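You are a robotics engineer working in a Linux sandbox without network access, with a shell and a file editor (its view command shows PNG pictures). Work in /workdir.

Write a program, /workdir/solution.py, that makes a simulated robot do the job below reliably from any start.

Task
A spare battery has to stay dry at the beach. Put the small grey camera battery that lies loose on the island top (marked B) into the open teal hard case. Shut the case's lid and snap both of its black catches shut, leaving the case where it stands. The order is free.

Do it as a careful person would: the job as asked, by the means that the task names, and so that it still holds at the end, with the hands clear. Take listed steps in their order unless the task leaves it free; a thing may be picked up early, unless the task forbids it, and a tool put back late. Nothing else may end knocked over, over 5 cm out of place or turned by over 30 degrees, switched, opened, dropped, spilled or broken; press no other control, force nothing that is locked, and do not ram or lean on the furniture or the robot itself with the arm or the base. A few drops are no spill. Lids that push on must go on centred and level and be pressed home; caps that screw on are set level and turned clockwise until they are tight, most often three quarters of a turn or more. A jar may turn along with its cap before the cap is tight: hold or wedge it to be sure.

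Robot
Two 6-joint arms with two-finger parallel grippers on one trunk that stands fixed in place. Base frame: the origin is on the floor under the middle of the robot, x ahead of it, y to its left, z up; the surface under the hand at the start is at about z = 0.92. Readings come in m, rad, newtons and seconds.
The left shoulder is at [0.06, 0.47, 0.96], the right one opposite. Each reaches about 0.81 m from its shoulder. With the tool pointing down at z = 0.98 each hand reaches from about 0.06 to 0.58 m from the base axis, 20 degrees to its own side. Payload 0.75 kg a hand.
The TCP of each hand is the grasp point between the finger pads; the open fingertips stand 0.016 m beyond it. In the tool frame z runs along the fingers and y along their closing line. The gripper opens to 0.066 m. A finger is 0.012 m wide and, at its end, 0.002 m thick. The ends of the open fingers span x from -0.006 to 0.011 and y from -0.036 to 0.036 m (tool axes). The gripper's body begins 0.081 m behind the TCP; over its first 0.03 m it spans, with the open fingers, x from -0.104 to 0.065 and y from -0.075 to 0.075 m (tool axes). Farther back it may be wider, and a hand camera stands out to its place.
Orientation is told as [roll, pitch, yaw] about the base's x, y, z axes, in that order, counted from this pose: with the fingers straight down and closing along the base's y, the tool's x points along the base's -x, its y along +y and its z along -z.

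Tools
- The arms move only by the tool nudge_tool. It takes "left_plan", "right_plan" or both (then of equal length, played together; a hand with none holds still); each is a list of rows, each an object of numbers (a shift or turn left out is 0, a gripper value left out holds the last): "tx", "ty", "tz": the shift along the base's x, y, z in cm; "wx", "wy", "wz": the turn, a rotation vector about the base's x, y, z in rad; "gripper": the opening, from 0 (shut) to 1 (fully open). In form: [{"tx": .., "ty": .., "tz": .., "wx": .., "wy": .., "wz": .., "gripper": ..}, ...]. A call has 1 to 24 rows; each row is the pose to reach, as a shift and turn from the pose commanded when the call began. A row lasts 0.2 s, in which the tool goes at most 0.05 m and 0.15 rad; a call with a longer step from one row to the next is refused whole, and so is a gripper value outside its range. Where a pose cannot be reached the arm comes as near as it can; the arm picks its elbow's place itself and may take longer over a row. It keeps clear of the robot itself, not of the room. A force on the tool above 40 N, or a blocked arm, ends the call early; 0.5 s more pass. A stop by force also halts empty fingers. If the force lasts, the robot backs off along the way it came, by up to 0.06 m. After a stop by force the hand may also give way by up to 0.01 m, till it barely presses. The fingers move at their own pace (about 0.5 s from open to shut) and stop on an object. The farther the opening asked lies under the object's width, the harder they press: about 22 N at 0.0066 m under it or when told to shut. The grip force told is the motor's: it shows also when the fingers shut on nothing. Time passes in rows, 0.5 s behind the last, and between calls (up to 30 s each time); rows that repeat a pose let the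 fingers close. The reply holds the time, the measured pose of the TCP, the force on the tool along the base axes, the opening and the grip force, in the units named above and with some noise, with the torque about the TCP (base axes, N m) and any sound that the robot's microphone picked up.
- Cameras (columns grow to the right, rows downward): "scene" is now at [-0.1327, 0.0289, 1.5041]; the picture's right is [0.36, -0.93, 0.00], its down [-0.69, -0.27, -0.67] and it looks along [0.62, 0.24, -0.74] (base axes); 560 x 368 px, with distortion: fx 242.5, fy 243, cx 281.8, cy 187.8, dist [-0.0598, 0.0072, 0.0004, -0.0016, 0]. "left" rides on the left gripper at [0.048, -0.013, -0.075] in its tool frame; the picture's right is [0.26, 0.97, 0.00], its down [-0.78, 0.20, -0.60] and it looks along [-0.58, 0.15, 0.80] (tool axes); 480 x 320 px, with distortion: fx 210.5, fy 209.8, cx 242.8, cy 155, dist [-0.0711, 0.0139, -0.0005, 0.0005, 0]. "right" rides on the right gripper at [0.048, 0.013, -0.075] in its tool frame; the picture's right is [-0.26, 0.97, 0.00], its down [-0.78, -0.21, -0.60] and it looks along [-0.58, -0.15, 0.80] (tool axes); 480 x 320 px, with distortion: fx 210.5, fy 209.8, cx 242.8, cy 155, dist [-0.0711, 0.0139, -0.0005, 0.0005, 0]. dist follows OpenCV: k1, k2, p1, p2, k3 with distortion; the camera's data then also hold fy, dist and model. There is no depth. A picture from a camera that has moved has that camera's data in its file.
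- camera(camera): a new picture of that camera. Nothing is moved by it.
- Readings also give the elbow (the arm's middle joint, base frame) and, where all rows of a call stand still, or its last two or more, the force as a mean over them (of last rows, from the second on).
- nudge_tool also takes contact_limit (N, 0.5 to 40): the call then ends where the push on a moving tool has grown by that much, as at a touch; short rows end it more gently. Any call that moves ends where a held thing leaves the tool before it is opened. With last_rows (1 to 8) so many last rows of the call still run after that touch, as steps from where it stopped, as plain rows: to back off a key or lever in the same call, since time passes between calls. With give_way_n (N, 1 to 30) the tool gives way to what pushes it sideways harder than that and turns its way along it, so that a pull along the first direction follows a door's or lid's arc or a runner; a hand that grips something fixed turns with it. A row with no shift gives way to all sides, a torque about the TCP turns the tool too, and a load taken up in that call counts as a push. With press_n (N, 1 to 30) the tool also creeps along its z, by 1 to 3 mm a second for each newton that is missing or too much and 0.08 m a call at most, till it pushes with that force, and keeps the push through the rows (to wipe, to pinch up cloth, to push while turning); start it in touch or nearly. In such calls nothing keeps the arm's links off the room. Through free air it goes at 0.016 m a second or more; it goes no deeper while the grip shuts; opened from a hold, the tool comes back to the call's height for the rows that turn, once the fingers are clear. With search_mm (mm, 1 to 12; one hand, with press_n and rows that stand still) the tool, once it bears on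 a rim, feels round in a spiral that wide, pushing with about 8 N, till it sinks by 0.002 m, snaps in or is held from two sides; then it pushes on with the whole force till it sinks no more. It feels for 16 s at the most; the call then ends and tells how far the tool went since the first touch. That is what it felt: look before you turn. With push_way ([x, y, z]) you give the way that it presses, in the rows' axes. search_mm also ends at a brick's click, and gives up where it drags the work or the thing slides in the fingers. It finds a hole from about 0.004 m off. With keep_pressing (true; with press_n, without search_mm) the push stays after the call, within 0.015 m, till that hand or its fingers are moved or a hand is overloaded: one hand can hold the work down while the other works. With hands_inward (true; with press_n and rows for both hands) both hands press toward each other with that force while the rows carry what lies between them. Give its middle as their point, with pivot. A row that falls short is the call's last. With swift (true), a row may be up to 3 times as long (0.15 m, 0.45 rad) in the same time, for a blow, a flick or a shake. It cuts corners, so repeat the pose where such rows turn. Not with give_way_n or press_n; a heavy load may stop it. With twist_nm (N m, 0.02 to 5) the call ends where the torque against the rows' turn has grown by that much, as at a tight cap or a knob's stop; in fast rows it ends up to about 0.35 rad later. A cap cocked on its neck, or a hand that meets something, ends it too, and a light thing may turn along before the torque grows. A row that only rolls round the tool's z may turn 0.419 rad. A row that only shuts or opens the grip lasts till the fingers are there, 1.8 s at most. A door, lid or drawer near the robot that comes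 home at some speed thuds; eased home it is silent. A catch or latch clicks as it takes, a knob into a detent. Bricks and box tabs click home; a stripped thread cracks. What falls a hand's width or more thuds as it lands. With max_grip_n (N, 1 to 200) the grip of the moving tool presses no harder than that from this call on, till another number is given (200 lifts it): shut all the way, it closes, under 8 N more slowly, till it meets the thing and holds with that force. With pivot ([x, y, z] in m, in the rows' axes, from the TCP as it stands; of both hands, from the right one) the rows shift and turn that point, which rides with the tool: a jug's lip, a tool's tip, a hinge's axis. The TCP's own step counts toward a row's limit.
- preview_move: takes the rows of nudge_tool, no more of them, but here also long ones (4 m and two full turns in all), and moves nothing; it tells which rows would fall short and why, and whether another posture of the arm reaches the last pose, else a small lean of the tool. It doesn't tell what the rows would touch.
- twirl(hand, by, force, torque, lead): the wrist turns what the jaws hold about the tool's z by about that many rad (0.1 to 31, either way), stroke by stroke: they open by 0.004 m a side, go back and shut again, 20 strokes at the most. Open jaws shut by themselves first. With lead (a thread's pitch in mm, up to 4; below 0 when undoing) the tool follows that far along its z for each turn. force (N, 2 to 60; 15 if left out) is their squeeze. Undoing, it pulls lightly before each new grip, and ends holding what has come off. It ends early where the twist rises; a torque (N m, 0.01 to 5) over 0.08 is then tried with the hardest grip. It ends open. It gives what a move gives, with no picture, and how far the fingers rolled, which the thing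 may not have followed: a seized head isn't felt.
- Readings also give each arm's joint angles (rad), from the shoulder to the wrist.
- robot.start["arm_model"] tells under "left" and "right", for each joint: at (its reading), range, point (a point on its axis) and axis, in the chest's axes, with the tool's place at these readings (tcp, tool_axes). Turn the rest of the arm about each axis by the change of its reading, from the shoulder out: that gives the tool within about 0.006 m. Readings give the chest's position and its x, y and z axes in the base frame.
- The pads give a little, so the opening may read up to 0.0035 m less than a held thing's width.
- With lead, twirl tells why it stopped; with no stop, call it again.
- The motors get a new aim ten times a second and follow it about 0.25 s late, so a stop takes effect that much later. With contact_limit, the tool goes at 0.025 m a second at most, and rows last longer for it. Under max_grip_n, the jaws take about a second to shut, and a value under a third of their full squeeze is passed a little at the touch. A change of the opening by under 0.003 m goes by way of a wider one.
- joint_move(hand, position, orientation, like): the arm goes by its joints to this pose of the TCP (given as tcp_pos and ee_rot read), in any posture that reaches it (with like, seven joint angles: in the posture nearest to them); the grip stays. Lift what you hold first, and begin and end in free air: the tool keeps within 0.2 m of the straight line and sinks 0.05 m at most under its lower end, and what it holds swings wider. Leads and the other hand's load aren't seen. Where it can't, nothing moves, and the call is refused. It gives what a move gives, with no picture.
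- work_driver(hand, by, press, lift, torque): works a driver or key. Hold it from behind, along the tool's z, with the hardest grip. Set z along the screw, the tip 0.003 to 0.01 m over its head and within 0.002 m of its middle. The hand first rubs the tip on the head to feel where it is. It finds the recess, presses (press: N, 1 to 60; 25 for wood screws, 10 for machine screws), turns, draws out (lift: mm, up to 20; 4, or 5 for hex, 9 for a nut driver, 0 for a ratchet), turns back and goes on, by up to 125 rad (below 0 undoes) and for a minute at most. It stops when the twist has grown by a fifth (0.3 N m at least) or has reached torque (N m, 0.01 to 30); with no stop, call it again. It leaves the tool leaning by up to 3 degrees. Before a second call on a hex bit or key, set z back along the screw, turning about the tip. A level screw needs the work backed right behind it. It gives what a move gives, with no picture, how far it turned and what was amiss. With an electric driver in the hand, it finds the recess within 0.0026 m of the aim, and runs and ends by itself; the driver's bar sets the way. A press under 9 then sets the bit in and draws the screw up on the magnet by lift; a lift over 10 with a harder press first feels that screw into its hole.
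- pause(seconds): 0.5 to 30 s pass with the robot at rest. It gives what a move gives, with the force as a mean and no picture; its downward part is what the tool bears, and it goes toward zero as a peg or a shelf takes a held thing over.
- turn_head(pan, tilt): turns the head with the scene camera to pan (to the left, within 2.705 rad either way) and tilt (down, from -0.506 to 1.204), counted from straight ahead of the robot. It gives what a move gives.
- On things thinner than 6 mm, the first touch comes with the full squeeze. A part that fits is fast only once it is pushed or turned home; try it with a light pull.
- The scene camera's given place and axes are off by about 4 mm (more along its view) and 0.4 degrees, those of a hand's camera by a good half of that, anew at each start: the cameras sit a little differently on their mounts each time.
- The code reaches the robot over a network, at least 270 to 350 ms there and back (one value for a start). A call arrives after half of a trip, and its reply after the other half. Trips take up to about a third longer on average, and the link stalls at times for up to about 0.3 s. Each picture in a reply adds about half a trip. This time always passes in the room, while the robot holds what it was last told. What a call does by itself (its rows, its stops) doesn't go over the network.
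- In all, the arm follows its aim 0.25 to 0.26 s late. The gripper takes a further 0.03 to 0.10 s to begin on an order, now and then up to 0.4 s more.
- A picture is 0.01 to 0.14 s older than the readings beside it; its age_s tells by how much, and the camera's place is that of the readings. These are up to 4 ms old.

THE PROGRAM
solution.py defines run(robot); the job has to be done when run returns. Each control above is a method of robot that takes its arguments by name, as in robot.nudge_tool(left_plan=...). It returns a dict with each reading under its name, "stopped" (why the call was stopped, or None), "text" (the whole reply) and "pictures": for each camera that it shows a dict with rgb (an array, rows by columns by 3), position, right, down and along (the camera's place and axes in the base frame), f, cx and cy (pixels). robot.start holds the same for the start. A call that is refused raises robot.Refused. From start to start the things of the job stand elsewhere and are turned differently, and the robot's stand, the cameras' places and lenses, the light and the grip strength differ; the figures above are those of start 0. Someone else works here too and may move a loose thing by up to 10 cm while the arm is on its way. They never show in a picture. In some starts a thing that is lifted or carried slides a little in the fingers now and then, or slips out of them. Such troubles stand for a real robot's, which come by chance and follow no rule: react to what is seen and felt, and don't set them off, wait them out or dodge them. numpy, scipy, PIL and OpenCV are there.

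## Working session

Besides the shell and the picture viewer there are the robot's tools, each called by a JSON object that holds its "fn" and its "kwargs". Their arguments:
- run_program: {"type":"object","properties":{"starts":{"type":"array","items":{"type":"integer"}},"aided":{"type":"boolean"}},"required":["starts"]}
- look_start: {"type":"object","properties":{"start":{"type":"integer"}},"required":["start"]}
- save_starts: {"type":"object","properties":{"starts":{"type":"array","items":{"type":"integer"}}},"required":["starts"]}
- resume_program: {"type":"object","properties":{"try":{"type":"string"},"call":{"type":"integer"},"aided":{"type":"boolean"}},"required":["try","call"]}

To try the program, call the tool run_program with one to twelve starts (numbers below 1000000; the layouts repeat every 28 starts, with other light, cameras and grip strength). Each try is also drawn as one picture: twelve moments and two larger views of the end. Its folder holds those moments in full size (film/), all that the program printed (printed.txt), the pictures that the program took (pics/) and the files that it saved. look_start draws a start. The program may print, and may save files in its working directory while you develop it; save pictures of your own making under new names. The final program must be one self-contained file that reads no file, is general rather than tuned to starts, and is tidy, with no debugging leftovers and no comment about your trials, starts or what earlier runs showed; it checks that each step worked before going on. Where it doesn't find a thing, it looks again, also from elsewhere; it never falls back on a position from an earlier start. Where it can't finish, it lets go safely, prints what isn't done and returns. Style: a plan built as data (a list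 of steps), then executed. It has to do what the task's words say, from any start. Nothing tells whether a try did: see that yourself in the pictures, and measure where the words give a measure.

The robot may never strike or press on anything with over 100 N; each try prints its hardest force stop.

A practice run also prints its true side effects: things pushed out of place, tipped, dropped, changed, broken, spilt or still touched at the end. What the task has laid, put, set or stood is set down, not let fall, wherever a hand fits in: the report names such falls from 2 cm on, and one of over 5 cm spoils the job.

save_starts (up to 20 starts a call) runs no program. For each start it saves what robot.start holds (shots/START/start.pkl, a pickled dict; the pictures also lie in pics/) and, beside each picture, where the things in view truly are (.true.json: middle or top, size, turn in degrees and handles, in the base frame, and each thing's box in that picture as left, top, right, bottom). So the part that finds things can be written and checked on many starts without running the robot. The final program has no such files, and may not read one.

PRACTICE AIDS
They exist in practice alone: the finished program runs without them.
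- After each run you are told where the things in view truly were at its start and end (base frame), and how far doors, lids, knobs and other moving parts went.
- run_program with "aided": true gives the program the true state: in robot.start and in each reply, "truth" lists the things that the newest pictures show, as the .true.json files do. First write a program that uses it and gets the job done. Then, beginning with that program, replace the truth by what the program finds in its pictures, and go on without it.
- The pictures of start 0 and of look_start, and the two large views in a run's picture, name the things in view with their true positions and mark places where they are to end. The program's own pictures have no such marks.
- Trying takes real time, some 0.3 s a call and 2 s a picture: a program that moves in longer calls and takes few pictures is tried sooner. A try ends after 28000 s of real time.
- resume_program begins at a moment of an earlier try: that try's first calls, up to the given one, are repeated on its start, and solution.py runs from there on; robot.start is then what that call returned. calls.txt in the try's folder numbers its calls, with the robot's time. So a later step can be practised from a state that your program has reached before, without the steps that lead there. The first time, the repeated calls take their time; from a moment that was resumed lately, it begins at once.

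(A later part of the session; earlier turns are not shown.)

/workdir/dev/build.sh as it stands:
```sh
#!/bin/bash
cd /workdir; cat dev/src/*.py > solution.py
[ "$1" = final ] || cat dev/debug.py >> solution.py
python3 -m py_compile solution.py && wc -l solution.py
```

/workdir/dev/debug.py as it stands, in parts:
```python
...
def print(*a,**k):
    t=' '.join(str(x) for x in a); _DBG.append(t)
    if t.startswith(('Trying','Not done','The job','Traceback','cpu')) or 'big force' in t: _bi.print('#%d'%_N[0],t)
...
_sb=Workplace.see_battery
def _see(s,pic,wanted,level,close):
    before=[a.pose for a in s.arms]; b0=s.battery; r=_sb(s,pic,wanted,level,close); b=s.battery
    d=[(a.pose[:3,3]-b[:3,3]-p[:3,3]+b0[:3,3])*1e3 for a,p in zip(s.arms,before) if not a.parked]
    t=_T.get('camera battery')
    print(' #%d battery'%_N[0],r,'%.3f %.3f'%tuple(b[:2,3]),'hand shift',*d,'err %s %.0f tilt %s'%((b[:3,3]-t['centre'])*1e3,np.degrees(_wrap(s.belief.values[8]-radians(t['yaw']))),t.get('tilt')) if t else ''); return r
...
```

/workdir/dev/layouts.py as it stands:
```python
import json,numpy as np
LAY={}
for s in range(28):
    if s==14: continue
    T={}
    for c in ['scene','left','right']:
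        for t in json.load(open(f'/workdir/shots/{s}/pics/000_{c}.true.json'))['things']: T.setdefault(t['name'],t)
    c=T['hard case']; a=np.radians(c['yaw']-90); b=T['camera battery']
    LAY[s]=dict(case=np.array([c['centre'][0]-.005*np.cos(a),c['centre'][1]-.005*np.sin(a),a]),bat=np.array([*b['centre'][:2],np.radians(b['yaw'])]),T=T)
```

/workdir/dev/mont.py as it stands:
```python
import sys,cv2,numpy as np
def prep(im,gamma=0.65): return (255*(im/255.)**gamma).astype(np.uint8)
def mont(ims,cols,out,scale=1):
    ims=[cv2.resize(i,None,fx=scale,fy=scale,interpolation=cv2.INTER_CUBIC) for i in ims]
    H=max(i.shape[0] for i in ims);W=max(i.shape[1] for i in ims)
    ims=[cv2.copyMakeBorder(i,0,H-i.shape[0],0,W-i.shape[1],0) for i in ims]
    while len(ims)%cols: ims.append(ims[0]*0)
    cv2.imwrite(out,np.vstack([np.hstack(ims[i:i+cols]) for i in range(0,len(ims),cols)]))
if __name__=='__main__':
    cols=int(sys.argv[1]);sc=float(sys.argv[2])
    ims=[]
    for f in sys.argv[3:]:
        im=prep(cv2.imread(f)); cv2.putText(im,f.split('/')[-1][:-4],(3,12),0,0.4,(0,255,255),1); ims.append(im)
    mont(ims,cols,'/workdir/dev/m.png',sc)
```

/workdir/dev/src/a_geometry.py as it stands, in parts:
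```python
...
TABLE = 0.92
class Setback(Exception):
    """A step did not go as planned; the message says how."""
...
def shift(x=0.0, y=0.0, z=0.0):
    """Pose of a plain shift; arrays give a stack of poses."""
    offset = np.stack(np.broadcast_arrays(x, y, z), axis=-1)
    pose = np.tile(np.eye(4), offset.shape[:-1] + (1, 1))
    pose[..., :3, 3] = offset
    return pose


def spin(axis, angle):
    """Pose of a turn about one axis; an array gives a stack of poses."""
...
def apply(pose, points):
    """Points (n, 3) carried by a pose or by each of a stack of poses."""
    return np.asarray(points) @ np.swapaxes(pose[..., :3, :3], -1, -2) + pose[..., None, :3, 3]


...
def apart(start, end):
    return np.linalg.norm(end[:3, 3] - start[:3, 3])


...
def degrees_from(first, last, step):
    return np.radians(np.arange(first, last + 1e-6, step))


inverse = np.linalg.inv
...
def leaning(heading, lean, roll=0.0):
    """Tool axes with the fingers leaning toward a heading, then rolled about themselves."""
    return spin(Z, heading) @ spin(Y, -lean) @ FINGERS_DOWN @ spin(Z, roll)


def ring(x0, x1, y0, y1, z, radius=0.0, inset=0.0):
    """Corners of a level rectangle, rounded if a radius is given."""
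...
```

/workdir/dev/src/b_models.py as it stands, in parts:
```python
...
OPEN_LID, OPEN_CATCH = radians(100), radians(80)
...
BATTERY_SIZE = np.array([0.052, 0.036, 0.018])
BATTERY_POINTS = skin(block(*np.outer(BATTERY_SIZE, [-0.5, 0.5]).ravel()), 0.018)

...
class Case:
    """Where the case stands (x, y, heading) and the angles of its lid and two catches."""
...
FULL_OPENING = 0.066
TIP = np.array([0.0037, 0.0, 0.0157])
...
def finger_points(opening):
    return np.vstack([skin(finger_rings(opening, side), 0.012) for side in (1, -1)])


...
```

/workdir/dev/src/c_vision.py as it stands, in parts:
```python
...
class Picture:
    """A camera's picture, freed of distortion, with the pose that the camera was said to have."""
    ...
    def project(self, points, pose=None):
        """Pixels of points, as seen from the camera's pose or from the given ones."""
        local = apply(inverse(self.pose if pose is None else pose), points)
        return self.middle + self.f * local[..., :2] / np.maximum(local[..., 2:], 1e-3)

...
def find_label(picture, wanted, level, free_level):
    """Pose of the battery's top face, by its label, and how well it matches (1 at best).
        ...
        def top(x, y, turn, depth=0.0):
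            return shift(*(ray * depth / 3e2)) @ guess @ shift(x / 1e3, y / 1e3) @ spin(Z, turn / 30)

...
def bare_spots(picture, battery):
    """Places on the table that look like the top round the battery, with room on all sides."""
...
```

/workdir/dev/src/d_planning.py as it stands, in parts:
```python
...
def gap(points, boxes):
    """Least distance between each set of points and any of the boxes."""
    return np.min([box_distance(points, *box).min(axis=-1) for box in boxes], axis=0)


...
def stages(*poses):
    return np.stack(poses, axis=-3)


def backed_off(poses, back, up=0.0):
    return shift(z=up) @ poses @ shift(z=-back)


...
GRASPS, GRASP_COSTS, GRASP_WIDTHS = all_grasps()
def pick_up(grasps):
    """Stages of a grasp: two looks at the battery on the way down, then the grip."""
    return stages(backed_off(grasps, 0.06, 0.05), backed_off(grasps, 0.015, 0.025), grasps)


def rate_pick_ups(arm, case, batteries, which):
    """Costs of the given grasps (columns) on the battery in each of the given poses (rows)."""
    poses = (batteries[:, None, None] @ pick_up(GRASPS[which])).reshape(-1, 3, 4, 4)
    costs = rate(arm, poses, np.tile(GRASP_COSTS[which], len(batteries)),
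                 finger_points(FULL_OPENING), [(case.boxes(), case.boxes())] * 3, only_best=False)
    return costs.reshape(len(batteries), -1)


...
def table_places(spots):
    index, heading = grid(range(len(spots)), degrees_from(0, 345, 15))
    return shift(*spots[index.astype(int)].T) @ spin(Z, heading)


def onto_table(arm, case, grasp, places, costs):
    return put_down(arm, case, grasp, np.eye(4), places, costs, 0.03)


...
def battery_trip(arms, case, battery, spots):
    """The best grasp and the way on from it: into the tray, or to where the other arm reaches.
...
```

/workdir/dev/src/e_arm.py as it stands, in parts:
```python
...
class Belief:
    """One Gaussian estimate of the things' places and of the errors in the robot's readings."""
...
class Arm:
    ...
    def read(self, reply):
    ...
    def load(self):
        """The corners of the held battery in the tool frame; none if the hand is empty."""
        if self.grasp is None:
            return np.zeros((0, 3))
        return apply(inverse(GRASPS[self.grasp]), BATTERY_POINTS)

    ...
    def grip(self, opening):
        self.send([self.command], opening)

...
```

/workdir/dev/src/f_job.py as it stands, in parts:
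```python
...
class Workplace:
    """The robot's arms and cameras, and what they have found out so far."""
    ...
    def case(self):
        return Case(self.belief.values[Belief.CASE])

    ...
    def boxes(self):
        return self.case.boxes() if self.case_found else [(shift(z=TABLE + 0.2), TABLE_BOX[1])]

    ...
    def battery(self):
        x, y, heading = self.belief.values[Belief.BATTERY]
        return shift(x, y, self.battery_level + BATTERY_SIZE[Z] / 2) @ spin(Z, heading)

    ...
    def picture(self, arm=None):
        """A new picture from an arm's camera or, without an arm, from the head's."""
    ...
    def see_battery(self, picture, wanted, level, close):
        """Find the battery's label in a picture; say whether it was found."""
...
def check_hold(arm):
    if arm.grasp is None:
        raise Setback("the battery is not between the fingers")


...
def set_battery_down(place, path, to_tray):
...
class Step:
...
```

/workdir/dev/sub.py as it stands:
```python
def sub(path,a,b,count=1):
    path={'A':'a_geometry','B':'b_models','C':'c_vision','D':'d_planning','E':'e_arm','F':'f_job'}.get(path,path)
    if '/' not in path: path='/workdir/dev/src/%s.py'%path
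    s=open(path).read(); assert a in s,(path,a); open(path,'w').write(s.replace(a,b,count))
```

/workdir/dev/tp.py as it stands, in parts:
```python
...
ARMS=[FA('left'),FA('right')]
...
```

```bash
cd /workdir && cat dev/src/f_job.py; cat dev/debug.py
```

```text
# ---------------------------------------------------------------------------- looking

LOOKOUT_POINTS = [(x, y, TABLE) for y in (-0.1, 0.12, -0.3, 0.34) for x in (0.55, 0.36)]
RAISED_CATCH, SHUT = radians(46), radians(7)


class Workplace:
    """The robot's arms and cameras, and what they have found out so far."""

    def __init__(self, robot):
        self.robot, self.belief = robot, Belief()
        self.arms = [Arm(robot, side, self.belief) for side in ("left", "right")]
        self.case_found = self.battery_gripped = self.battery_stowed = False
        self.battery_level = TABLE
        self.overview = None

    @property
    def case(self):
        return Case(self.belief.values[Belief.CASE])

    @property
    def boxes(self):
        return self.case.boxes() if self.case_found else [(shift(z=TABLE + 0.2), TABLE_BOX[1])]

    @property
    def battery(self):
        x, y, heading = self.belief.values[Belief.BATTERY]
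        return shift(x, y, self.battery_level + BATTERY_SIZE[Z] / 2) @ spin(Z, heading)

    def set_angle(self, link, angle):
        self.belief.replace(Belief.CASE[2 + link], angle, 0.05)

    def park(self, but=None):
        for arm in self.arms:
            if arm is not but:
                arm.park(self.boxes)

    def approach(self, path, frame):
        """Bring the path's arm, with the other one parked, to the first pose of the path."""
        if not np.isfinite(path.cost):
            raise Setback("neither arm can get at it")
        arm = path.arm
        self.park(but=arm)
        arm.tried.append(arm.posture(frame @ path.poses[0]))
        arm.go_to(arm.tried[-1], self.boxes, path.opening if arm.grasp is None else None)
        return arm

    def picture(self, arm=None):
        """A new picture from an arm's camera or, without an arm, from the head's."""
        name = arm.side if arm else "scene"
        picture = Picture(self.robot.camera(camera=name)["pictures"][name])
        said = picture.pose
        if arm:
            readings = joint_angles(arm.shoulder, said @ inverse(arm.nominal_mount))
            travelled = min(np.abs(readings - arm.last_seen).max(), 1.0)
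            self.belief.loosen(arm.part, (0.15 + travelled) * np.repeat([0.005, 0.012], 3))
            arm.last_seen = readings
            picture.pose_at = lambda v: tool_pose(arm.shoulder, readings + v[arm.part]) @ arm.mount
            for side in (1, -1):
                finger = np.vstack(finger_rings(arm.width, side)[:2])
                picture.hide(apply(said @ inverse(arm.mount), finger), 5)
            if arm.grasp is not None:
                picture.hide(apply(said @ inverse(arm.mount), arm.load), 12)
        else:
            picture.pose_at = lambda v: said @ moved(v[Belief.HEAD])
        picture.pose = picture.pose_at(self.belief.values)
        return picture

    def lookouts(self, points):
        """Pictures from the hands' cameras, looking down on one point after another."""
        for point in points:
            path = best_of(look_down(arm, point, self.boxes) for arm in self.arms)
            if np.isfinite(path.cost):
                yield self.picture(self.approach(path, shift(*point)))

    def search_case(self, picture):
        """Look for the case all over a picture; say whether it was found."""
        known = self.case.values
        if self.case_found:
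            guesses = rough_cases(picture, known[2] + degrees_from(-60, 60, 10),
                                  degrees_from(0, 120, 20), known[4:])[:3] + [self.case]
        else:
            guesses = rough_cases(picture, degrees_from(0, 350, 10), [OPEN_LID], [OPEN_CATCH] * 2)
        fits = []
        for guess in guesses[:4]:
            trial = deepcopy(self.belief)
            trial.replace(Belief.CASE, guess.values, [0.02, 0.02, 0.2, 0.15, 0.03, 0.03])
            fits.append(fit_case(picture, trial.values, trial.spread, (6, 6, 4, 3, 2, 2)))
        return self.accept(picture, fits, 0.7)

    def accept(self, picture, fits, least):
        """Take over the best of some fits of the case, if it is good enough."""
        quality, values, spread = max(fits, key=lambda fit: fit[0], default=(0, None, None))
        if quality >= least:
            self.belief.values, self.belief.spread, self.case_found = values, spread, True
        picture.pose = picture.pose_at(self.belief.values)
        return quality >= least

    def survey(self):
        """With both arms out of the way, find the case from the head or else from the hands."""
        self.park()
        self.overview = self.picture()
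        if not (self.search_case(self.overview)
                or any(map(self.search_case, self.lookouts(LOOKOUT_POINTS)))):
            raise Setback("the case is not to be seen")

    def match_case(self, picture):
        """Fit the case near its known place in a hand camera's picture; say whether it fits."""
        self.belief.loosen(Belief.CASE[:3], [0.002, 0.002, 0.01])
        fits = [fit_case(picture, self.belief.values, self.belief.spread, reaches)
                for reaches in ((40, 20, 12, 8, 5, 3, 3), (10, 8, 5, 3, 3))]
        return self.accept(picture, fits, 0.55)

    def sight_case(self, arm, needed=True):
        """Place the hand against the case by its own camera; returns the picture."""
        before, picture = self.case.pose, self.picture(arm)
        in_view = Outline(picture, self.case).is_teal.sum() > 80
        if not self.match_case(picture) and (needed or in_view):
            raise Setback("the case is not where it was")
        if apart(before, self.case.pose) > 0.025:
            raise Setback("the case has been moved")
        return picture

    def sight_catch(self, arm, link, felt):
        """Read a catch's angle from a hand's camera; if it is hidden, go by what was felt."""
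        angle = catch_angle(self.sight_case(arm), self.case, link)
        self.set_angle(link, felt if angle is None or abs(angle - felt) < radians(12) else angle)

    def see_battery(self, picture, wanted, level, close):
        """Find the battery's label in a picture; say whether it was found."""
        top, score = find_label(picture, wanted, level + BATTERY_SIZE[Z], close)
        if top is None:
            return False
        move, turn = difference(self.battery, top)
        expected = close and np.linalg.norm(move[:2]) < 0.03 and abs(turn[Z]) < 0.25
        if score < (0.55 if expected else 0.7):
            return False
        if expected:
            self.belief.loosen(Belief.BATTERY, [0.006, 0.006, 0.05])
        else:
            values = np.r_[top[:2, 3], np.arctan2(top[Y, X], top[X, X])]
            self.belief.replace(Belief.BATTERY, values, [0.05, 0.05, 0.5])
        self.battery_level, seen = level, inverse(picture.pose) @ top
        ray, distance = unit(seen[:3, 3]), np.linalg.norm(seen[:3, 3])

        def misfit(v):
            face = shift(*v[Belief.BATTERY[:2]], level + BATTERY_SIZE[Z]) @ spin(Z, v[8])
            move, turn = difference(seen, inverse(picture.pose_at(v)) @ face)
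            across = move - ray * (ray @ move)
            return np.r_[across / (0.004 * distance), close * (ray @ move) / (0.02 * distance),
                         turn @ seen[:3, Z] / 0.03]

        belief = self.belief
        belief.values, belief.spread = solve(misfit, belief.values, belief.values, belief.spread, 1)
        return True

    def in_tray(self, point):
        x, y, _ = apply(inverse(self.case.pose), [point])[0]
        return abs(x) < 0.06 and abs(y) < 0.095

    def on_table(self, point):
        return 0.15 < point[X] < 0.85 and abs(point[Y]) < 0.6 and not self.in_tray(point)

    def find_battery(self):
        """Look for the battery from the head, then from the hands, first where the case hides it."""
        if self.see_battery(self.overview, self.on_table, TABLE, False):
            return
        tray = self.case.pose[:3, 3]
        hidden = tray + 0.2 * unit((tray - self.overview.pose[:3, 3]) * [1, 1, 0])
        for picture in self.lookouts([tray] * self.battery_gripped + [hidden] + LOOKOUT_POINTS):
            if self.match_case(picture) and self.battery_gripped:
                self.battery_stowed = shows_in_tray(picture, self.case)
            if self.battery_stowed or self.see_battery(picture, self.on_table, TABLE, False):
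                return
        raise Setback("the battery is not to be seen")

    def sight_battery(self, arm):
        """Place the hand against the battery by its own camera."""
        before = self.battery
        if not self.see_battery(self.picture(arm), lambda p: np.linalg.norm(p - before[:3, 3]) < .08,
                                self.battery_level, True):
            raise Setback("the battery is not where it was")
        move, turn = difference(before, self.battery)
        if np.linalg.norm(move) > 0.025 or abs(turn[Z]) > 0.25:
            raise Setback("the battery has been moved")


# ---------------------------------------------------------------------------- the steps

def get_ready(place):
    """Park the arms, learn where the hands' cameras sit, and find the case."""
    place.park()
    for arm in place.arms:
        pictures = [Picture(place.robot.start["pictures"][arm.side]), place.picture(arm)]
        arm.mount = camera_on_hand(pictures, arm.nominal_mount)
    place.robot.turn_head(pan=0.0, tilt=0.75)
    place.survey()


def check_hold(arm):
    if arm.grasp is None:
        raise Setback("the battery is not between the fingers")


def take_battery(place, arm, grasp):
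    _, near, gripping = poses = pick_up(GRASPS[grasp])
    place.approach(Path(arm, poses, FULL_OPENING, 0.0), place.battery)
    place.sight_battery(arm)
    arm.glide(place.battery @ near, step=0.04)
    place.sight_battery(arm)
    arm.settle(place.battery @ near)
    arm.glide(place.battery @ gripping, touching=True)
    arm.grasp, place.battery_gripped = grasp, True
    arm.grip(0.0)
    check_hold(arm)
    arm.glide(shift(z=0.03) @ arm.pose, step=0.04)
    check_hold(arm)


def set_battery_down(place, path, to_tray):
    arm = place.approach(path, place.case.pose if to_tray else np.eye(4))
    check_hold(arm)
    if to_tray:
        place.sight_case(arm, needed=False)
    above, _, down = (place.case.pose if to_tray else np.eye(4)) @ path.poses
    arm.settle(above)
    arm.glide(shift(z=0.012) @ down, step=0.02)
    check_hold(arm)
    arm.glide(shift(z=-0.003) @ down, step=0.02, touching=True)
    arm.grasp = None
    arm.grip(path.opening)
    arm.glide(above, step=0.025)
    arm.grip(FULL_OPENING)
    if to_tray:
        place.battery_stowed = shows_in_tray(place.sight_case(arm), place.case)


def move_battery(place):
    """Carry the battery into the tray or, first, to where the other arm can take it on."""
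    place.find_battery()
    if place.battery_stowed:
        return
    spots = bare_spots(place.overview, place.battery[:3, 3])
    farther = np.max([np.linalg.norm(spots - arm.shoulder, axis=1) for arm in place.arms], axis=0)
    grasp, path, to_tray = battery_trip(place.arms, place.case, place.battery,
                                        spots[np.argsort(farther)[:40]])
    if grasp is None:
        raise Setback("neither arm can get at the battery")
    take_battery(place, path.arm, grasp)
    set_battery_down(place, path, to_tray)
    place.survey()


def shut_lid(place):
    path = best_of(lid_sweep(arm, place.case, by_edge)
                   for arm in place.arms for by_edge in (False, True))
    arm = place.approach(path, place.case.pose)
    place.sight_case(arm, needed=False)
    _, ready, *sweep = place.case.pose @ path.poses
    arm.glide(ready, step=0.03)
    arm.settle(ready)
    arm.follow([arm.posture(pose) for pose in sweep], pace=0.008, touching=True)
    arm.glide(backed_off(sweep[-1], 0.04, 0.02), step=0.08)
    place.survey()


def close_in(place, path):
    """Come to a path's second pose, with a look at the case from its first and from there."""
    arm = place.approach(path, place.case.pose)
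    place.sight_case(arm)
    arm.glide(place.case.pose @ path.poses[1], step=0.03)
    place.sight_case(arm)
    arm.settle(place.case.pose @ path.poses[1])
    return arm


def raise_catch(place):
    paths = {link: best_of(catch_lift(arm, place.case, link, opening)
                           for arm in place.arms for opening in (0.045, FULL_OPENING))
             for link in CATCHES if place.case.angle(link) > RAISED_CATCH}
    link = min(paths, key=lambda link: paths[link].cost)
    arm = close_in(place, paths[link])
    far, _, under, _, risen = place.case.pose @ paths[link].poses
    arm.glide(under)
    arm.glide(risen, step=0.012)
    arm.glide(far, step=0.08)
    place.sight_catch(arm, link, felt=radians(22))


def snap_catch(place):
    link = min((link for link in CATCHES if place.case.angle(link) > SHUT), key=place.case.angle)
    path = best_of(catch_pinch(arm, place.case, link) for arm in place.arms)
    arm, (far, near, standing) = close_in(place, path), path.poses
    case = place.case.pose
    arm.glide(case @ shift(z=0.004) @ standing)
    for width in PINCH_WIDTHS:
        pressing = case @ shift(z=-0.008) @ pinching(standing, width)
        arm.follow([arm.posture(pressing)], 0.005, width, touching=True)
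        if (clicked := arm.clicked) or arm.squeeze > 12:
            break
    wider = min(arm.width + 0.012, FULL_OPENING)
    arm.follow([arm.posture(case @ pinching(near, wider))], 0.008, wider, touching=True)
    arm.follow([arm.posture(case @ far)], opening=FULL_OPENING)
    place.belief.loosen(Belief.CASE[:3], [0.005, 0.005, 0.03])
    place.sight_catch(arm, link, felt=0.0 if clicked else OPEN_CATCH)


def catches_within(angle, count):
    return lambda place: sum(place.case.angle(link) <= angle for link in CATCHES) >= count


def recover(place):
    """Put a held battery back, draw the hands away, and look at the table afresh."""
    for arm in place.arms:
        if arm.grasp is not None:
            places = place.battery @ shift(z=-BATTERY_SIZE[Z] / 2) @ spin(Z, degrees_from(0, 345, 15))
            set_battery_down(place, onto_table(arm, place.case, arm.grasp, places, np.zeros(24)), False)
        elif not arm.parked:
            arm.grip(min(arm.width + 0.012, FULL_OPENING))
            arm.glide(backed_off(arm.pose, 0.04, 0.01), step=0.08)
    place.survey()


# ---------------------------------------------------------------------------- the plan

@dataclass
class Step:
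    what: str
    do: callable
    is_done: callable
    tries: int = 5


def attempt(place, what, do):
    """Do something; say whether it went without a setback."""
    try:
        do(place)
    except (Setback, place.robot.Refused) as setback:
        print(f"Trying to {what}: {setback}.")
        return False
    return True


def run(robot):
    plan = [
        Step("find the case", get_ready, lambda place: place.case_found, 2),
        Step("put the battery into the case", move_battery, lambda place: place.battery_stowed, 10),
        Step("shut the lid", shut_lid, lambda place: place.case.angle(LID) < SHUT),
        Step("raise one catch", raise_catch, catches_within(RAISED_CATCH, 1)),
        Step("snap one catch shut", snap_catch, catches_within(SHUT, 1)),
        Step("raise the other catch", raise_catch, catches_within(RAISED_CATCH, 2)),
        Step("snap the other catch shut", snap_catch, catches_within(SHUT, 2)),
        Step("take the hands away", Workplace.park, lambda place: all(a.parked for a in place.arms))]
    place = Workplace(robot)
    while (left := [step for step in plan if not step.is_done(place)]) and left[0].tries:
        step = left[0]
        step.tries -= 1
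        if not attempt(place, step.what, step.do):
            any(attempt(place, "draw back", recover) for _ in range(3))
    if left:
        attempt(place, "take the hands away", Workplace.park)
    print("Not done: " + "; ".join(step.what for step in left) if left else "The job is done.")


# ======================= dev only: logging wrapper
import pickle as _pk, time as _tm, traceback as _tb
np.set_printoptions(precision=1, suppress=True, linewidth=200)
import builtins as _bi
_DBG=[]
def print(*a,**k):
    t=' '.join(str(x) for x in a); _DBG.append(t)
    if t.startswith(('Trying','Not done','The job','Traceback','cpu')) or 'big force' in t: _bi.print('#%d'%_N[0],t)
_LOG=[]; _T={}; _N=[0]; _P=[None]
_STD=('time','left_tcp','left_ee','left_con','left_mom','left_grip','left_joint a','left_elbow','right_tcp','right_ee','right_con','right_mom','right_grip','right_joint a','right_elbow','chest','head','taken','left joints allow','right joints allow','left_mean','right_mean','stops so far')
_wrap=lambda a:(a+pi)%(2*pi)-pi
def _truth(r):
    tr=r.get('truth') or []
    if isinstance(tr,dict): tr=tr.get('things',[])
    for t in tr: _T[t['name']]=t
class _Rec:
    def __init__(s,r): s._r=r; s.start=r.start; s.Refused=r.Refused; _truth(r.start)
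    def __getattr__(s,n):
        f=getattr(s._r,n)
        def g(**k):
            r=f(**k); _N[0]+=1; _truth(r)
            ex=[l for l in r['text'].split('\n') if l and not l.startswith(_STD)]
            if ex and n!='camera': print('   #%d'%_N[0],n,ex)
            for h in ('left','right'):
                F=r.get(h+'_contact_force')
                if F is not None and np.linalg.norm(F)>33: print('   #%d big force'%_N[0],h,F)
            _LOG.append((_N[0],n,k,r,deepcopy(_P[0].belief.values) if _P[0] else None)); return r
        return g
def _st():
    p=_P[0]; c=p.case.values; s='case %.3f %.3f %.1f ang %s'%(c[0],c[1],np.degrees(_wrap(c[2])),np.degrees(c[3:]))
    if 'hard case' in _T:
        t=_T['hard case']; a=radians(t['yaw']-90); g=lambda k:_T[k]['now'] if k in _T else None
        s+=' err %s %.1f true %s %s %s'%((c[:2]-np.array(t['centre'][:2])+.005*np.array([np.cos(a),np.sin(a)]))*1e3,np.degrees(_wrap(c[2]-a)),g('hard case lid'),g('left case catch'),g('right case catch'))
    return s
def _patch(owner,name,after):
    f=owner[name] if isinstance(owner,dict) else getattr(owner,name)
    def g(*a,**k):
        r=f(*a,**k); after(r,*a,**k); return r
    if isinstance(owner,dict): owner[name]=g
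    else: setattr(owner,name,g)
_FITS=[]
_acc=Workplace.accept
def _accept(s,pic,fits,least):
    before=[a.pose for a in s.arms]; c0=s.case.pose; v0,s0=s.belief.values.copy(),s.belief.spread.copy()
    r=_acc(s,pic,fits,least)
    d=[(inverse(s.case.pose)@a.pose-inverse(c0)@b)[:3,3]*1e3 for a,b in zip(s.arms,before) if not a.parked]
    _FITS.append((_N[0],v0,s0,s.belief.values.copy(),pic.pose.copy(),[a.mount for a in s.arms],[a.width for a in s.arms],[None if a.grasp is None else inverse(GRASPS[a.grasp]) for a in s.arms]))
    print(' #%d fit q'%_N[0],[round(float(f[0]),2) for f in fits],'hand shift',*d,_st(),*['dq%s'%(s.belief.values[a.part]*1e3).round() for a in s.arms if not a.parked]); return r
Workplace.accept=_accept
_sb=Workplace.see_battery
def _see(s,pic,wanted,level,close):
    before=[a.pose for a in s.arms]; b0=s.battery; r=_sb(s,pic,wanted,level,close); b=s.battery
    d=[(a.pose[:3,3]-b[:3,3]-p[:3,3]+b0[:3,3])*1e3 for a,p in zip(s.arms,before) if not a.parked]
    t=_T.get('camera battery')
    print(' #%d battery'%_N[0],r,'%.3f %.3f'%tuple(b[:2,3]),'hand shift',*d,'err %s %.0f tilt %s'%((b[:3,3]-t['centre'])*1e3,np.degrees(_wrap(s.belief.values[8]-radians(t['yaw']))),t.get('tilt')) if t else ''); return r
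Workplace.see_battery=_see
_G=globals()
_patch(_G,'find_label',lambda r,*a:print('   label %.2f'%r[1]))
_patch(_G,'catch_angle',lambda r,p,c,l:print('   catch',l,None if r is None else round(np.degrees(r))))
_patch(Arm,'glide',lambda r,s,pose,**k:print('   #%d glide %s err'%(_N[0],k),(s.pose-pose)[:3,3]*1e3))
_patch(Arm,'settle',lambda r,s,pose:print('   #%d settle err'%_N[0],(s.pose-pose)[:3,3]*1e3))
_patch(Arm,'grip',lambda r,s,o:print('   #%d grip %.3f -> %.4f %.0fN'%(_N[0],o,s.width,s.squeeze)))
_patch(Arm,'go_to',lambda r,s,goal,*a:print('   #%d go_to %s err'%(_N[0],s.side),(s.pose-tool_pose(s.shoulder,goal))[:3,3]*1e3))
_ap=Workplace.approach
def _approach(place,path,frame):
    if np.isfinite(path.cost):
        z=path.poses[-1][:3,2]; print('  path',path.arm.side,'cost %.1f heading %.0f lean %.0f open %.3f'%(path.cost,np.degrees(np.arctan2(z[1],z[0])),np.degrees(np.arccos(-z[2])),path.opening))
    return _ap(place,path,frame)
Workplace.approach=_approach
for _n in ('get_ready','move_battery','shut_lid','raise_catch','snap_catch','recover'):
    def _mk(f,n):
        def g(place):
            _P[0]=place; print('== #%d %s'%(_N[0],n)); return f(place)
        return g
    _G[_n]=_mk(_G[_n],_n)
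_run=run
def run(robot):
    t=_tm.process_time()
    try: _run(_Rec(robot))
    except Exception: print(_tb.format_exc())
    finally:
        _pk.dump((_LOG,_FITS),open('log.pkl','wb')); print('cpu %.0f'%(_tm.process_time()-t)); open('dbg.txt','w').write('\n'.join(_DBG)+'\n')
_patch(_G,'shows_in_tray',lambda r,*a:print('   in tray',r))
```

```bash
cd /workdir && cat dev/sub.py dev/moves.py dev/tp.py | head -90; awk 'length>100 {print FILENAME": "FNR": "length}' dev/src/*.py; ls runs/018_start404 runs/018_start404/pics | head -60; cat runs/018_start404/printed.txt
```

```text
def sub(path,a,b,count=1):
    path={'A':'a_geometry','B':'b_models','C':'c_vision','D':'d_planning','E':'e_arm','F':'f_job'}.get(path,path)
    if '/' not in path: path='/workdir/dev/src/%s.py'%path
    s=open(path).read(); assert a in s,(path,a); open(path,'w').write(s.replace(a,b,count))
import pickle,sys,glob,numpy as np
for run in sys.argv[1:]:
    LOG,FITS=pickle.load(open(run+'/log.pkl','rb')); last={}; out=[]
    gr=[n for n,name,k,r,v in LOG if name=='nudge_tool' and max(r['left_grip_force'],r['right_grip_force'])>20]
    for n,name,k,r,v in LOG:
        tr=r.get('truth') or []
        for t in tr:
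            nm=t['name']
            if nm not in ('camera battery','hard case','wallet'): continue
            c=np.array(t['centre'])
            if nm in last and np.linalg.norm(c-last[nm])>.012 and not (nm=='camera battery' and gr and n>gr[0]): out.append((n,nm,((c-last[nm])*1e3).round().tolist()))
            last[nm]=c
    if out: print(run[-11:],out[:5])
import glob,sys,pickle,time
for f in sorted(glob.glob('/workdir/dev/src/[a-d]_*.py')): exec(open(f).read())
exec(open('/workdir/dev/layouts.py').read())
np.set_printoptions(precision=2,suppress=True,linewidth=170)
class FA:
    def __init__(s,side):
        s.side=side; s.shoulder=np.array([.06,.47 if side=='left' else -.47,.96]); d=pickle.load(open('/workdir/shots/0/start.pkl','rb'))
        tool=pose_of(Rotation.from_euler('xyz',d[side+'_ee_rot']).as_matrix(),d[side+'_tcp_pos'])@FINGERS_DOWN
        s.mount=inverse(tool)@Picture(d['pictures'][side]).pose; s.palm=palm_points(s.mount)
ARMS=[FA('left'),FA('right')]
def desc(p,frame):
    if not np.isfinite(p.cost): return '   -- none --          '
    T=p.poses[-1]; z=T[:3,2]; q=joint_angles(p.arm.shoulder,frame@p.poses)
    return '%s c%4.1f h%4.0f l%2.0f e%.2f o%2.0f'%(p.arm.side[0].upper(),p.cost,np.degrees(np.arctan2(z[1],z[0])),np.degrees(np.arccos(-z[2])),q[:,2].min(),p.opening*1e3)
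dev/src/c_vision.py: 337: 101
dev/src/f_job.py: 165: 101
dev/src/f_job.py: 180: 101
dev/src/f_job.py: 316: 102
dev/src/f_job.py: 317: 104
dev/src/f_job.py: 353: 101
runs/018_start404:
calls.txt
film
film.png
pics
printed.txt
solution.py

runs/018_start404/pics:
000_left.json
000_left.png
000_right.json
000_right.png
000_scene.json
000_scene.png
006_left.json
006_left.png
007_right.json
007_right.png
009_scene.json
009_scene.png
013_right.json
013_right.png
020_scene.json
020_scene.png
024_right.json
024_right.png
028_right.json
028_right.png
040_right.json
040_right.png
053_right.json
053_right.png
057_scene.json
057_scene.png
061_right.json
061_right.png
071_scene.json
071_scene.png
076_left.json
076_left.png
079_left.json
079_left.png
092_left.json
092_left.png
096_left.json
096_left.png
101_left.json
101_left.png
113_left.json
113_left.png
121_right.json
121_right.png
124_right.json
124_right.png
136_right.json
136_right.png
139_right.json
139_right.png
143_right.json
Trying to put the battery into the case: the battery is not where it was.
The job is done.
```

```bash
cd /workdir && cat > /tmp/fr.py <<'E'
exec(open('/workdir/dev/tp.py').read())
d=pickle.load(open('/workdir/shots/0/start.pkl','rb'))
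arm=ARMS[1]; pic=Picture(d['pictures']['right'])
top=ring(-.026,.026,-.018,.018,.009)
for name,(b,u) in dict(oldfar=(.06,.05),newfar=(.1,.01),far2=(.09,.02),far3=(.08,.02),oldnear=(.015,.025),newnear=(.025,.015),near2=(.02,.02)).items():
    s=name.ljust(8)
    for lean in (-50,-30,0,30,50):
        g=leaning(0.,radians(lean))@shift(*-TIP)@shift(z=.006)
        T=backed_off(g,b,u); px=pic.project(top,T@arm.mount)
        tip=apply(T,finger_points(FULL_OPENING))[:,2].min()-.009
        s+=' | %3d rows %4.0f..%4.0f h%3.0f'%(lean,px[:,1].min(),px[:,1].max(),tip*1e3)
    print(s)
E
python3 /tmp/fr.py
```

```text
oldfar   | -50 rows   79.. 140 h 72 | -30 rows   59.. 126 h 85 |   0 rows   29.. 102 h 95 |  30 rows    3..  74 h 85 |  50 rows   -8..  56 h 72
newfar   | -50 rows   40.. 102 h 58 | -30 rows   33.. 104 h 80 |   0 rows   29.. 102 h 95 |  30 rows   35..  93 h 80 |  50 rows   45..  85 h 58
far2     | -50 rows   50.. 111 h 61 | -30 rows   40.. 110 h 81 |   0 rows   29.. 102 h 95 |  30 rows   28..  89 h 81 |  50 rows   34..  78 h 61
far3     | -50 rows   52.. 117 h 55 | -30 rows   41.. 115 h 73 |   0 rows   30.. 106 h 85 |  30 rows   29..  92 h 73 |  50 rows   36..  82 h 55
oldnear  | -50 rows   77.. 169 h 18 | -30 rows   61.. 160 h 21 |   0 rows   43.. 141 h 25 |  30 rows   37.. 119 h 21 |  50 rows   44.. 104 h 18
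newnear  | -50 rows   63.. 156 h 14 | -30 rows   52.. 153 h 20 |   0 rows   43.. 141 h 25 |  30 rows   49.. 125 h 20 |  50 rows   62.. 112 h 14
near2    | -50 rows   70.. 162 h 16 | -30 rows   57.. 156 h 21 |   0 rows   43.. 141 h 25 |  30 rows   43.. 122 h 21 |  50 rows   54.. 108 h 16
```

```bash
cd /workdir && cat > /tmp/fr.py <<'E'
exec(open('/workdir/dev/tp.py').read())
d=pickle.load(open('/workdir/shots/0/start.pkl','rb'))
arm=ARMS[1]; pic=Picture(d['pictures']['right'])
top=ring(-.026,.026,-.018,.018,.009)
print('tips',pic.project(np.array([[.0037,.033,.0157],[.0037,-.033,.0157]]),arm.mount))
for name,(x,b,u) in dict(a=(0,.1,.01),b=(.01,.1,.01),c=(.02,.1,.01),d=(.015,.09,.02),e=(.02,.09,.02),n=(0,.025,.018)).items():
    s=name.ljust(3)
    for lean in (-50,-30,0,30,50):
        g=leaning(0.,radians(lean))@shift(*-TIP)@shift(z=.006)
        T=backed_off(g@shift(x=x),b,u); px=pic.project(top,T@arm.mount)
        tip=apply(T,finger_points(FULL_OPENING))[:,2].min()-.009
        s+=' | %3d r %4.0f..%4.0f c %3.0f..%3.0f h%3.0f'%(lean,px[:,1].min(),px[:,1].max(),px[:,0].min(),px[:,0].max(),tip*1e3)
    print(s)
E
python3 /tmp/fr.py; python3 dev/mont.py 3 1 runs/018_start404/pics/013_right.png runs/018_start404/pics/024_right.png runs/018_start404/pics/028_right.png
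```

```text
tips [[309.53 102.01]
 [180.75 133.27]]
a   | -50 r   40.. 102 c 219..268 h 58 | -30 r   33.. 104 c 216..269 h 80 |   0 r   29.. 102 c 212..268 h 95 |  30 r   35..  93 c 212..266 h 80 |  50 r   45..  85 c 213..264 h 58
b   | -50 r   52.. 112 c 222..271 h 65 | -30 r   46.. 114 c 219..271 h 85 |   0 r   43.. 111 c 216..270 h 95 |  30 r   50.. 102 c 216..268 h 75 |  50 r   59..  94 c 217..266 h 50
c   | -50 r   63.. 122 c 225..273 h 73 | -30 r   58.. 124 c 223..273 h 90 |   0 r   56.. 120 c 220..272 h 95 |  30 r   63.. 111 c 220..269 h 70 |  50 r   73.. 103 c 221..268 h 42
d   | -50 r   67.. 126 c 226..274 h 73 | -30 r   58.. 124 c 223..273 h 89 |   0 r   50.. 116 c 218..271 h 95 |  30 r   50.. 103 c 216..268 h 74 |  50 r   57..  93 c 216..266 h 50
e   | -50 r   72.. 131 c 227..275 h 76 | -30 r   64.. 129 c 224..274 h 91 |   0 r   56.. 120 c 220..272 h 95 |  30 r   57.. 107 c 218..269 h 71 |  50 r   64..  98 c 218..267 h 46
n   | -50 r   66.. 157 c 212..283 h 17 | -30 r   54.. 152 c 206..282 h 23 |   0 r   42.. 139 c 198..278 h 28 |  30 r   44.. 121 c 192..274 h 23 |  50 r   56.. 108 c 191..271 h 17
```

View /workdir/dev/m.png

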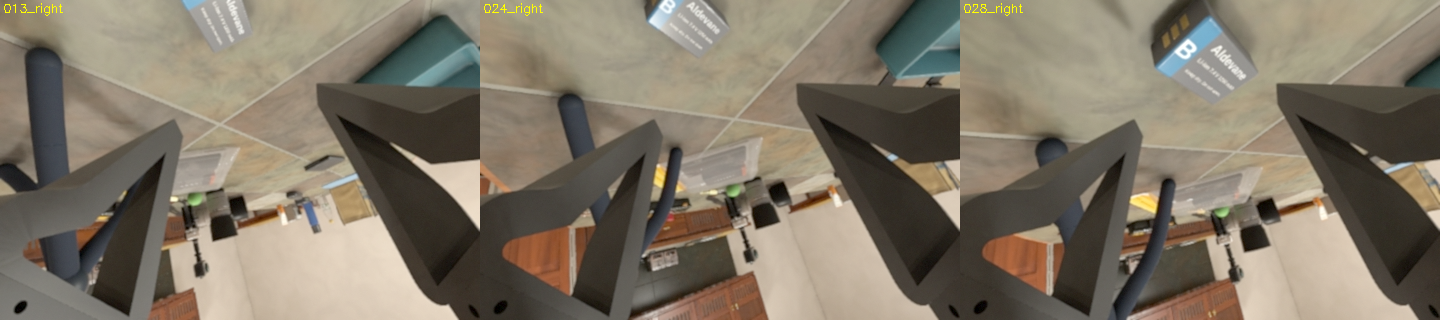

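```bash
cd /workdir && cat > /tmp/ed.py <<'E'
import sys; sys.path.insert(0,'/workdir/dev')
from sub import sub
sub('D','''    return stages(backed_off(grasps, 0.06, 0.05), backed_off(grasps, 0.015, 0.025), grasps)''',
'''    return stages(backed_off(grasps @ shift(x=0.015), 0.09, 0.02),
                  backed_off(grasps, 0.025, 0.018), grasps)''')
sub('C','''            return shift(*(ray * depth / 3e2)) @ guess @ shift(x / 1e3, y / 1e3) @ spin(Z, turn / 30)''',
'''            return shift(*ray * depth / 3e2) @ guess @ shift(x / 1e3, y / 1e3) @ spin(Z, turn / 30)''')
sub('F','''        self.battery_level = TABLE
''','')
sub('F','''shift(x, y, self.battery_level + BATTERY_SIZE[Z] / 2)''','''shift(x, y, TABLE + BATTERY_SIZE[Z] / 2)''')
sub('F','''def see_battery(self, picture, wanted, level, close):''','''def see_battery(self, picture, wanted, close):''')
sub('F','''find_label(picture, wanted, level + BATTERY_SIZE[Z], close)''','''find_label(picture, wanted, BATTERY_TOP, close)''')
sub('F','''        self.battery_level, seen = level, inverse(picture.pose) @ top
''','''        seen = inverse(picture.pose) @ top
''')
sub('F','''            face = shift(*v[Belief.BATTERY[:2]], level + BATTERY_SIZE[Z]) @ spin(Z, v[8])
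''','''            x, y, heading = v[Belief.BATTERY]
            face = shift(x, y, BATTERY_TOP) @ spin(Z, heading)
''')
sub('F','''self.see_battery(self.overview, self.on_table, TABLE, False)''','''self.see_battery(self.overview, self.on_table, close=False)''')
sub('F','''self.see_battery(picture, self.on_table, TABLE, False)''','''self.see_battery(picture, self.on_table, close=False)''')
sub('F','''        """Look for the battery from the head, then from the hands, first where the case hides it."""''',
'''        """Look for the battery from the head, then from the hands, first behind the case."""''')
sub('F','''        before = self.battery
        if not self.see_battery(self.picture(arm), lambda p: np.linalg.norm(p - before[:3, 3]) < .08,
                                self.battery_level, True):
''','''        before, picture = self.battery, self.picture(arm)
        if not self.see_battery(picture, lambda spot: apart(before, shift(*spot)) < 0.08, True):
''')
sub('B','''BATTERY_POINTS =''','''BATTERY_TOP = TABLE + BATTERY_SIZE[Z]
BATTERY_POINTS =''')
sub('F','''    arm.grasp, place.battery_gripped = grasp, True
    arm.grip(0.0)
    check_hold(arm)
''','''    arm.grip(0.0)
    if abs(arm.width - GRASP_WIDTHS[grasp]) > 0.008:
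        raise Setback("the fingers have not closed squarely on the battery")
    arm.grasp, place.battery_gripped = grasp, True
''')
sub('F','''            places = place.battery @ shift(z=-BATTERY_SIZE[Z] / 2) @ spin(Z, degrees_from(0, 345, 15))
            set_battery_down(place, onto_table(arm, place.case, arm.grasp, places, np.zeros(24)), False)
''','''            places = table_places(np.array([[*place.battery[:2, 3], TABLE]]))
            path = onto_table(arm, place.case, arm.grasp, places, np.zeros(len(places)))
            set_battery_down(place, path, to_tray=False)
''')
sub('F','''        Step("take the hands away", Workplace.park, lambda place: all(a.parked for a in place.arms))]''',
'''        Step("take the hands away", Workplace.park, hands_are_clear)]''')
sub('F','''def recover(place):''','''def hands_are_clear(place):
    return all(arm.parked for arm in place.arms)


def recover(place):''')
sub('/workdir/dev/debug.py','def _see(s,pic,wanted,level,close):','def _see(s,pic,wanted,close):')
sub('/workdir/dev/debug.py','r=_sb(s,pic,wanted,level,close)','r=_sb(s,pic,wanted,close)')
E
python3 /tmp/ed.py && dev/build.sh && awk 'length>100 {print FILENAME": "FNR": "length}' dev/src/*.py; grep -n "width" runs/01[567]*/dbg.txt | head -3; grep -h "grip 0.000" runs/01[567]*/dbg.txt | awk '{print $5}' | sort | tr '\n' ' '; cat dev/layouts.py | head -20
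```

```text
1547 solution.py
0.0347 0.0348 0.0348 0.0348 0.0348 0.0348 0.0348 0.0349 0.0349 0.0349 0.0349 0.0350 0.0351 0.0351 0.0351 0.0351 0.0351 0.0351 0.0352 0.0352 0.0352 0.0352 0.0353 0.0353 0.0353 0.0354 0.0355 0.0357 0.0357 0.0358 0.0358 0.0360 0.0360 0.0364 0.0367 0.0507 0.0510 import json,numpy as np
LAY={}
for s in range(28):
    if s==14: continue
    T={}
    for c in ['scene','left','right']:
        for t in json.load(open(f'/workdir/shots/{s}/pics/000_{c}.true.json'))['things']: T.setdefault(t['name'],t)
    c=T['hard case']; a=np.radians(c['yaw']-90); b=T['camera battery']
    LAY[s]=dict(case=np.array([c['centre'][0]-.005*np.cos(a),c['centre'][1]-.005*np.sin(a),a]),bat=np.array([*b['centre'][:2],np.radians(b['yaw'])]),T=T)
```

```bash
cd /workdir && cat > /tmp/pl.py <<'E'
exec(open('/workdir/dev/tp.py').read())
import json
for a in ARMS: a.tried=[]
for s,L in LAY.items():
    case=Case(np.r_[L['case'],OPEN_LID,OPEN_CATCH,OPEN_CATCH])
    d=pickle.load(open(f'/workdir/shots/{s}/start.pkl','rb')); pic=Picture(d['pictures']['scene'])
    bat=shift(*L['bat'][:2],TABLE+.009)@spin(Z,L['bat'][2])
    spots=bare_spots(pic,bat[:3,3])
    farther=np.max([np.linalg.norm(spots-a.shoulder,axis=1) for a in ARMS],axis=0)
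    t=time.time(); g,p,tt=battery_trip(ARMS,case,bat,spots[np.argsort(farther)[:40]])
    if g is None: print(s,'NONE'); continue
    pc=rate_pick_ups(p.arm,case,bat[None],np.array([g]))[0,0]
    z=GRASPS[g][:3,2]
    print(s,'bat %.2f %.2f'%tuple(L['bat'][:2]),'case %.2f %.2f %4.0f'%(*L['case'][:2],np.degrees(L['case'][2])),p.arm.side,'tray' if tt else 'table','w%.0f lean %.0f pick %.1f put %.1f  %.0fs'%(GRASP_WIDTHS[g]*1e3,np.degrees(np.arccos(-z[2])),pc,p.cost,time.time()-t))
E
python3 /tmp/pl.py | cut -c1-120
```

```text
0 bat 0.34 -0.07 case 0.54 0.23   24 left tray w36 lean 30 pick 0.8 put 2.4  10s
1 bat 0.44 -0.18 case 0.35 0.05 -159 right tray w36 lean 10 pick 0.1 put 0.7  0s
2 bat 0.50 -0.09 case 0.44 0.17 -169 right table w36 lean 20 pick 0.2 put 0.9  4s
3 bat 0.43 -0.23 case 0.39 -0.04   16 right tray w36 lean 10 pick 0.1 put 3.0  8s
4 bat 0.47 -0.00 case 0.52 0.25 -141 left tray w52 lean 30 pick 1.9 put 1.1  3s
5 bat 0.60 -0.03 case 0.39 0.12 -215 right table w36 lean 50 pick 3.4 put 2.1  2s
6 bat 0.54 -0.22 case 0.46 0.01 -235 right table w52 lean 10 pick 1.5 put 2.5  4s
7 bat 0.57 0.03 case 0.50 0.19 -245 right table w52 lean 50 pick 4.2 put 2.5  2s
8 bat 0.43 -0.17 case 0.43 0.05   78 right table w36 lean 10 pick 0.4 put 2.6  4s
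9 bat 0.62 -0.31 case 0.46 0.02  -86 right tray w36 lean 20 pick 0.2 put 2.4  1s
10 bat 0.52 -0.32 case 0.51 -0.08 -153 right tray w36 lean 10 pick 0.1 put 0.6  0s
11 bat 0.53 -0.14 case 0.42 0.12   61 right table w36 lean 30 pick 1.6 put 1.6  3s
12 bat 0.56 -0.34 case 0.42 -0.06   24 right tray w36 lean 20 pick 0.2 put 4.0  9s
13 bat 0.56 -0.08 case 0.51 0.12 -164 right table w36 lean 30 pick 0.5 put 1.7  2s
15 bat 0.52 -0.23 case 0.59 0.16 -230 right table w36 lean 20 pick 0.2 put 2.1  4s
16 bat 0.50 -0.11 case 0.51 0.28 -123 right table w36 lean 40 pick 1.2 put 0.9  3s
17 bat 0.49 -0.09 case 0.53 0.23  -91 left tray w36 lean 40 pick 3.6 put 1.6  7s
18 bat 0.48 -0.21 case 0.42 0.07 -159 right tray w36 lean 20 pick 0.2 put 2.3  1s
19 bat 0.68 -0.28 case 0.47 0.06 -156 right tray w36 lean 40 pick 1.4 put 6.5  2s
20 bat 0.49 -0.14 case 0.52 0.19   55 right table w36 lean 10 pick 0.1 put 1.9  3s
21 bat 0.57 -0.03 case 0.41 0.15 -199 right table w36 lean 40 pick 1.9 put 1.4  2s
22 bat 0.45 -0.04 case 0.46 0.14 -234 right table w36 lean 30 pick 0.4 put 1.0  2s
23 bat 0.43 -0.14 case 0.45 0.05 -208 right table w36 lean 20 pick 0.3 put 1.2  4s
24 bat 0.47 -0.22 case 0.42 0.11  -73 right table w36 lean 0 pick 0.1 put 3.0  5s
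25 bat 0.45 -0.08 case 0.58 0.16 -198 left tray w52 lean 40 pick 2.2 put 1.5  3s
26 bat 0.50 -0.09 case 0.40 0.10   11 right table w36 lean 40 pick 0.8 put 3.1  4s
27 bat 0.53 -0.23 case 0.48 -0.03 -104 right tray w36 lean 20 pick 1.1 put 1.0  1s
```

```bash
cd /workdir && cat > /tmp/pl2.py <<'E'
exec(open('/workdir/dev/tp.py').read())
for a in ARMS: a.tried=[]
rng=np.random.default_rng(0); n=0
for s,L in list(LAY.items())[int(sys.argv[1])::2]:
    case=Case(np.r_[L['case'],OPEN_LID,OPEN_CATCH,OPEN_CATCH])
    d=pickle.load(open(f'/workdir/shots/{s}/start.pkl','rb')); pic=Picture(d['pictures']['scene'])
    for k in range(4):
        a=rng.uniform(0,pi/2)+k*pi/2; r=rng.uniform(.05,.1)
        bat=shift(*(L['bat'][:2]+r*np.array([np.cos(a),np.sin(a)])),TABLE+.009)@spin(Z,L['bat'][2]+rng.uniform(-.4,.4))
        pts=apply(bat,BATTERY_POINTS); gp=gap(pts,case.boxes()); loc=apply(inverse(case.pose),[bat[:3,3]])[0]
        if gp<.01 or (abs(loc[0])<.07 and abs(loc[1])<.1): continue
        spots=bare_spots(pic,bat[:3,3]); n+=1
        farther=np.max([np.linalg.norm(spots-a.shoulder,axis=1) for a in ARMS],axis=0)
        g,p,tt=battery_trip(ARMS,case,bat,spots[np.argsort(farther)[:40]])
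        if g is None: print(s,'NONE bat %.2f %.2f gap %.3f local %.2f %.2f'%(*bat[:2,3],gp,*loc[:2]),'spots',len(spots),flush=True)
print('n',n)
E
export OMP_NUM_THREADS=1 OPENBLAS_NUM_THREADS=1; (timeout 560 python3 /tmp/pl2.py 0 > /tmp/o0 2>&1 &) ; timeout 560 python3 /tmp/pl2.py 1 > /tmp/o1 2>&1; sleep 15; cat /tmp/o0 /tmp/o1 | cut -c1-150 | head -40
```

```text
5 NONE bat 0.64 0.03 gap 0.148 local -0.26 -0.07 spots 421
5 NONE bat 0.67 -0.06 gap 0.228 local -0.33 -0.02 spots 480
7 NONE bat 0.64 0.10 gap 0.041 local -0.14 -0.08 spots 385
7 NONE bat 0.63 0.02 gap 0.098 local -0.21 -0.04 spots 406
n 48
```

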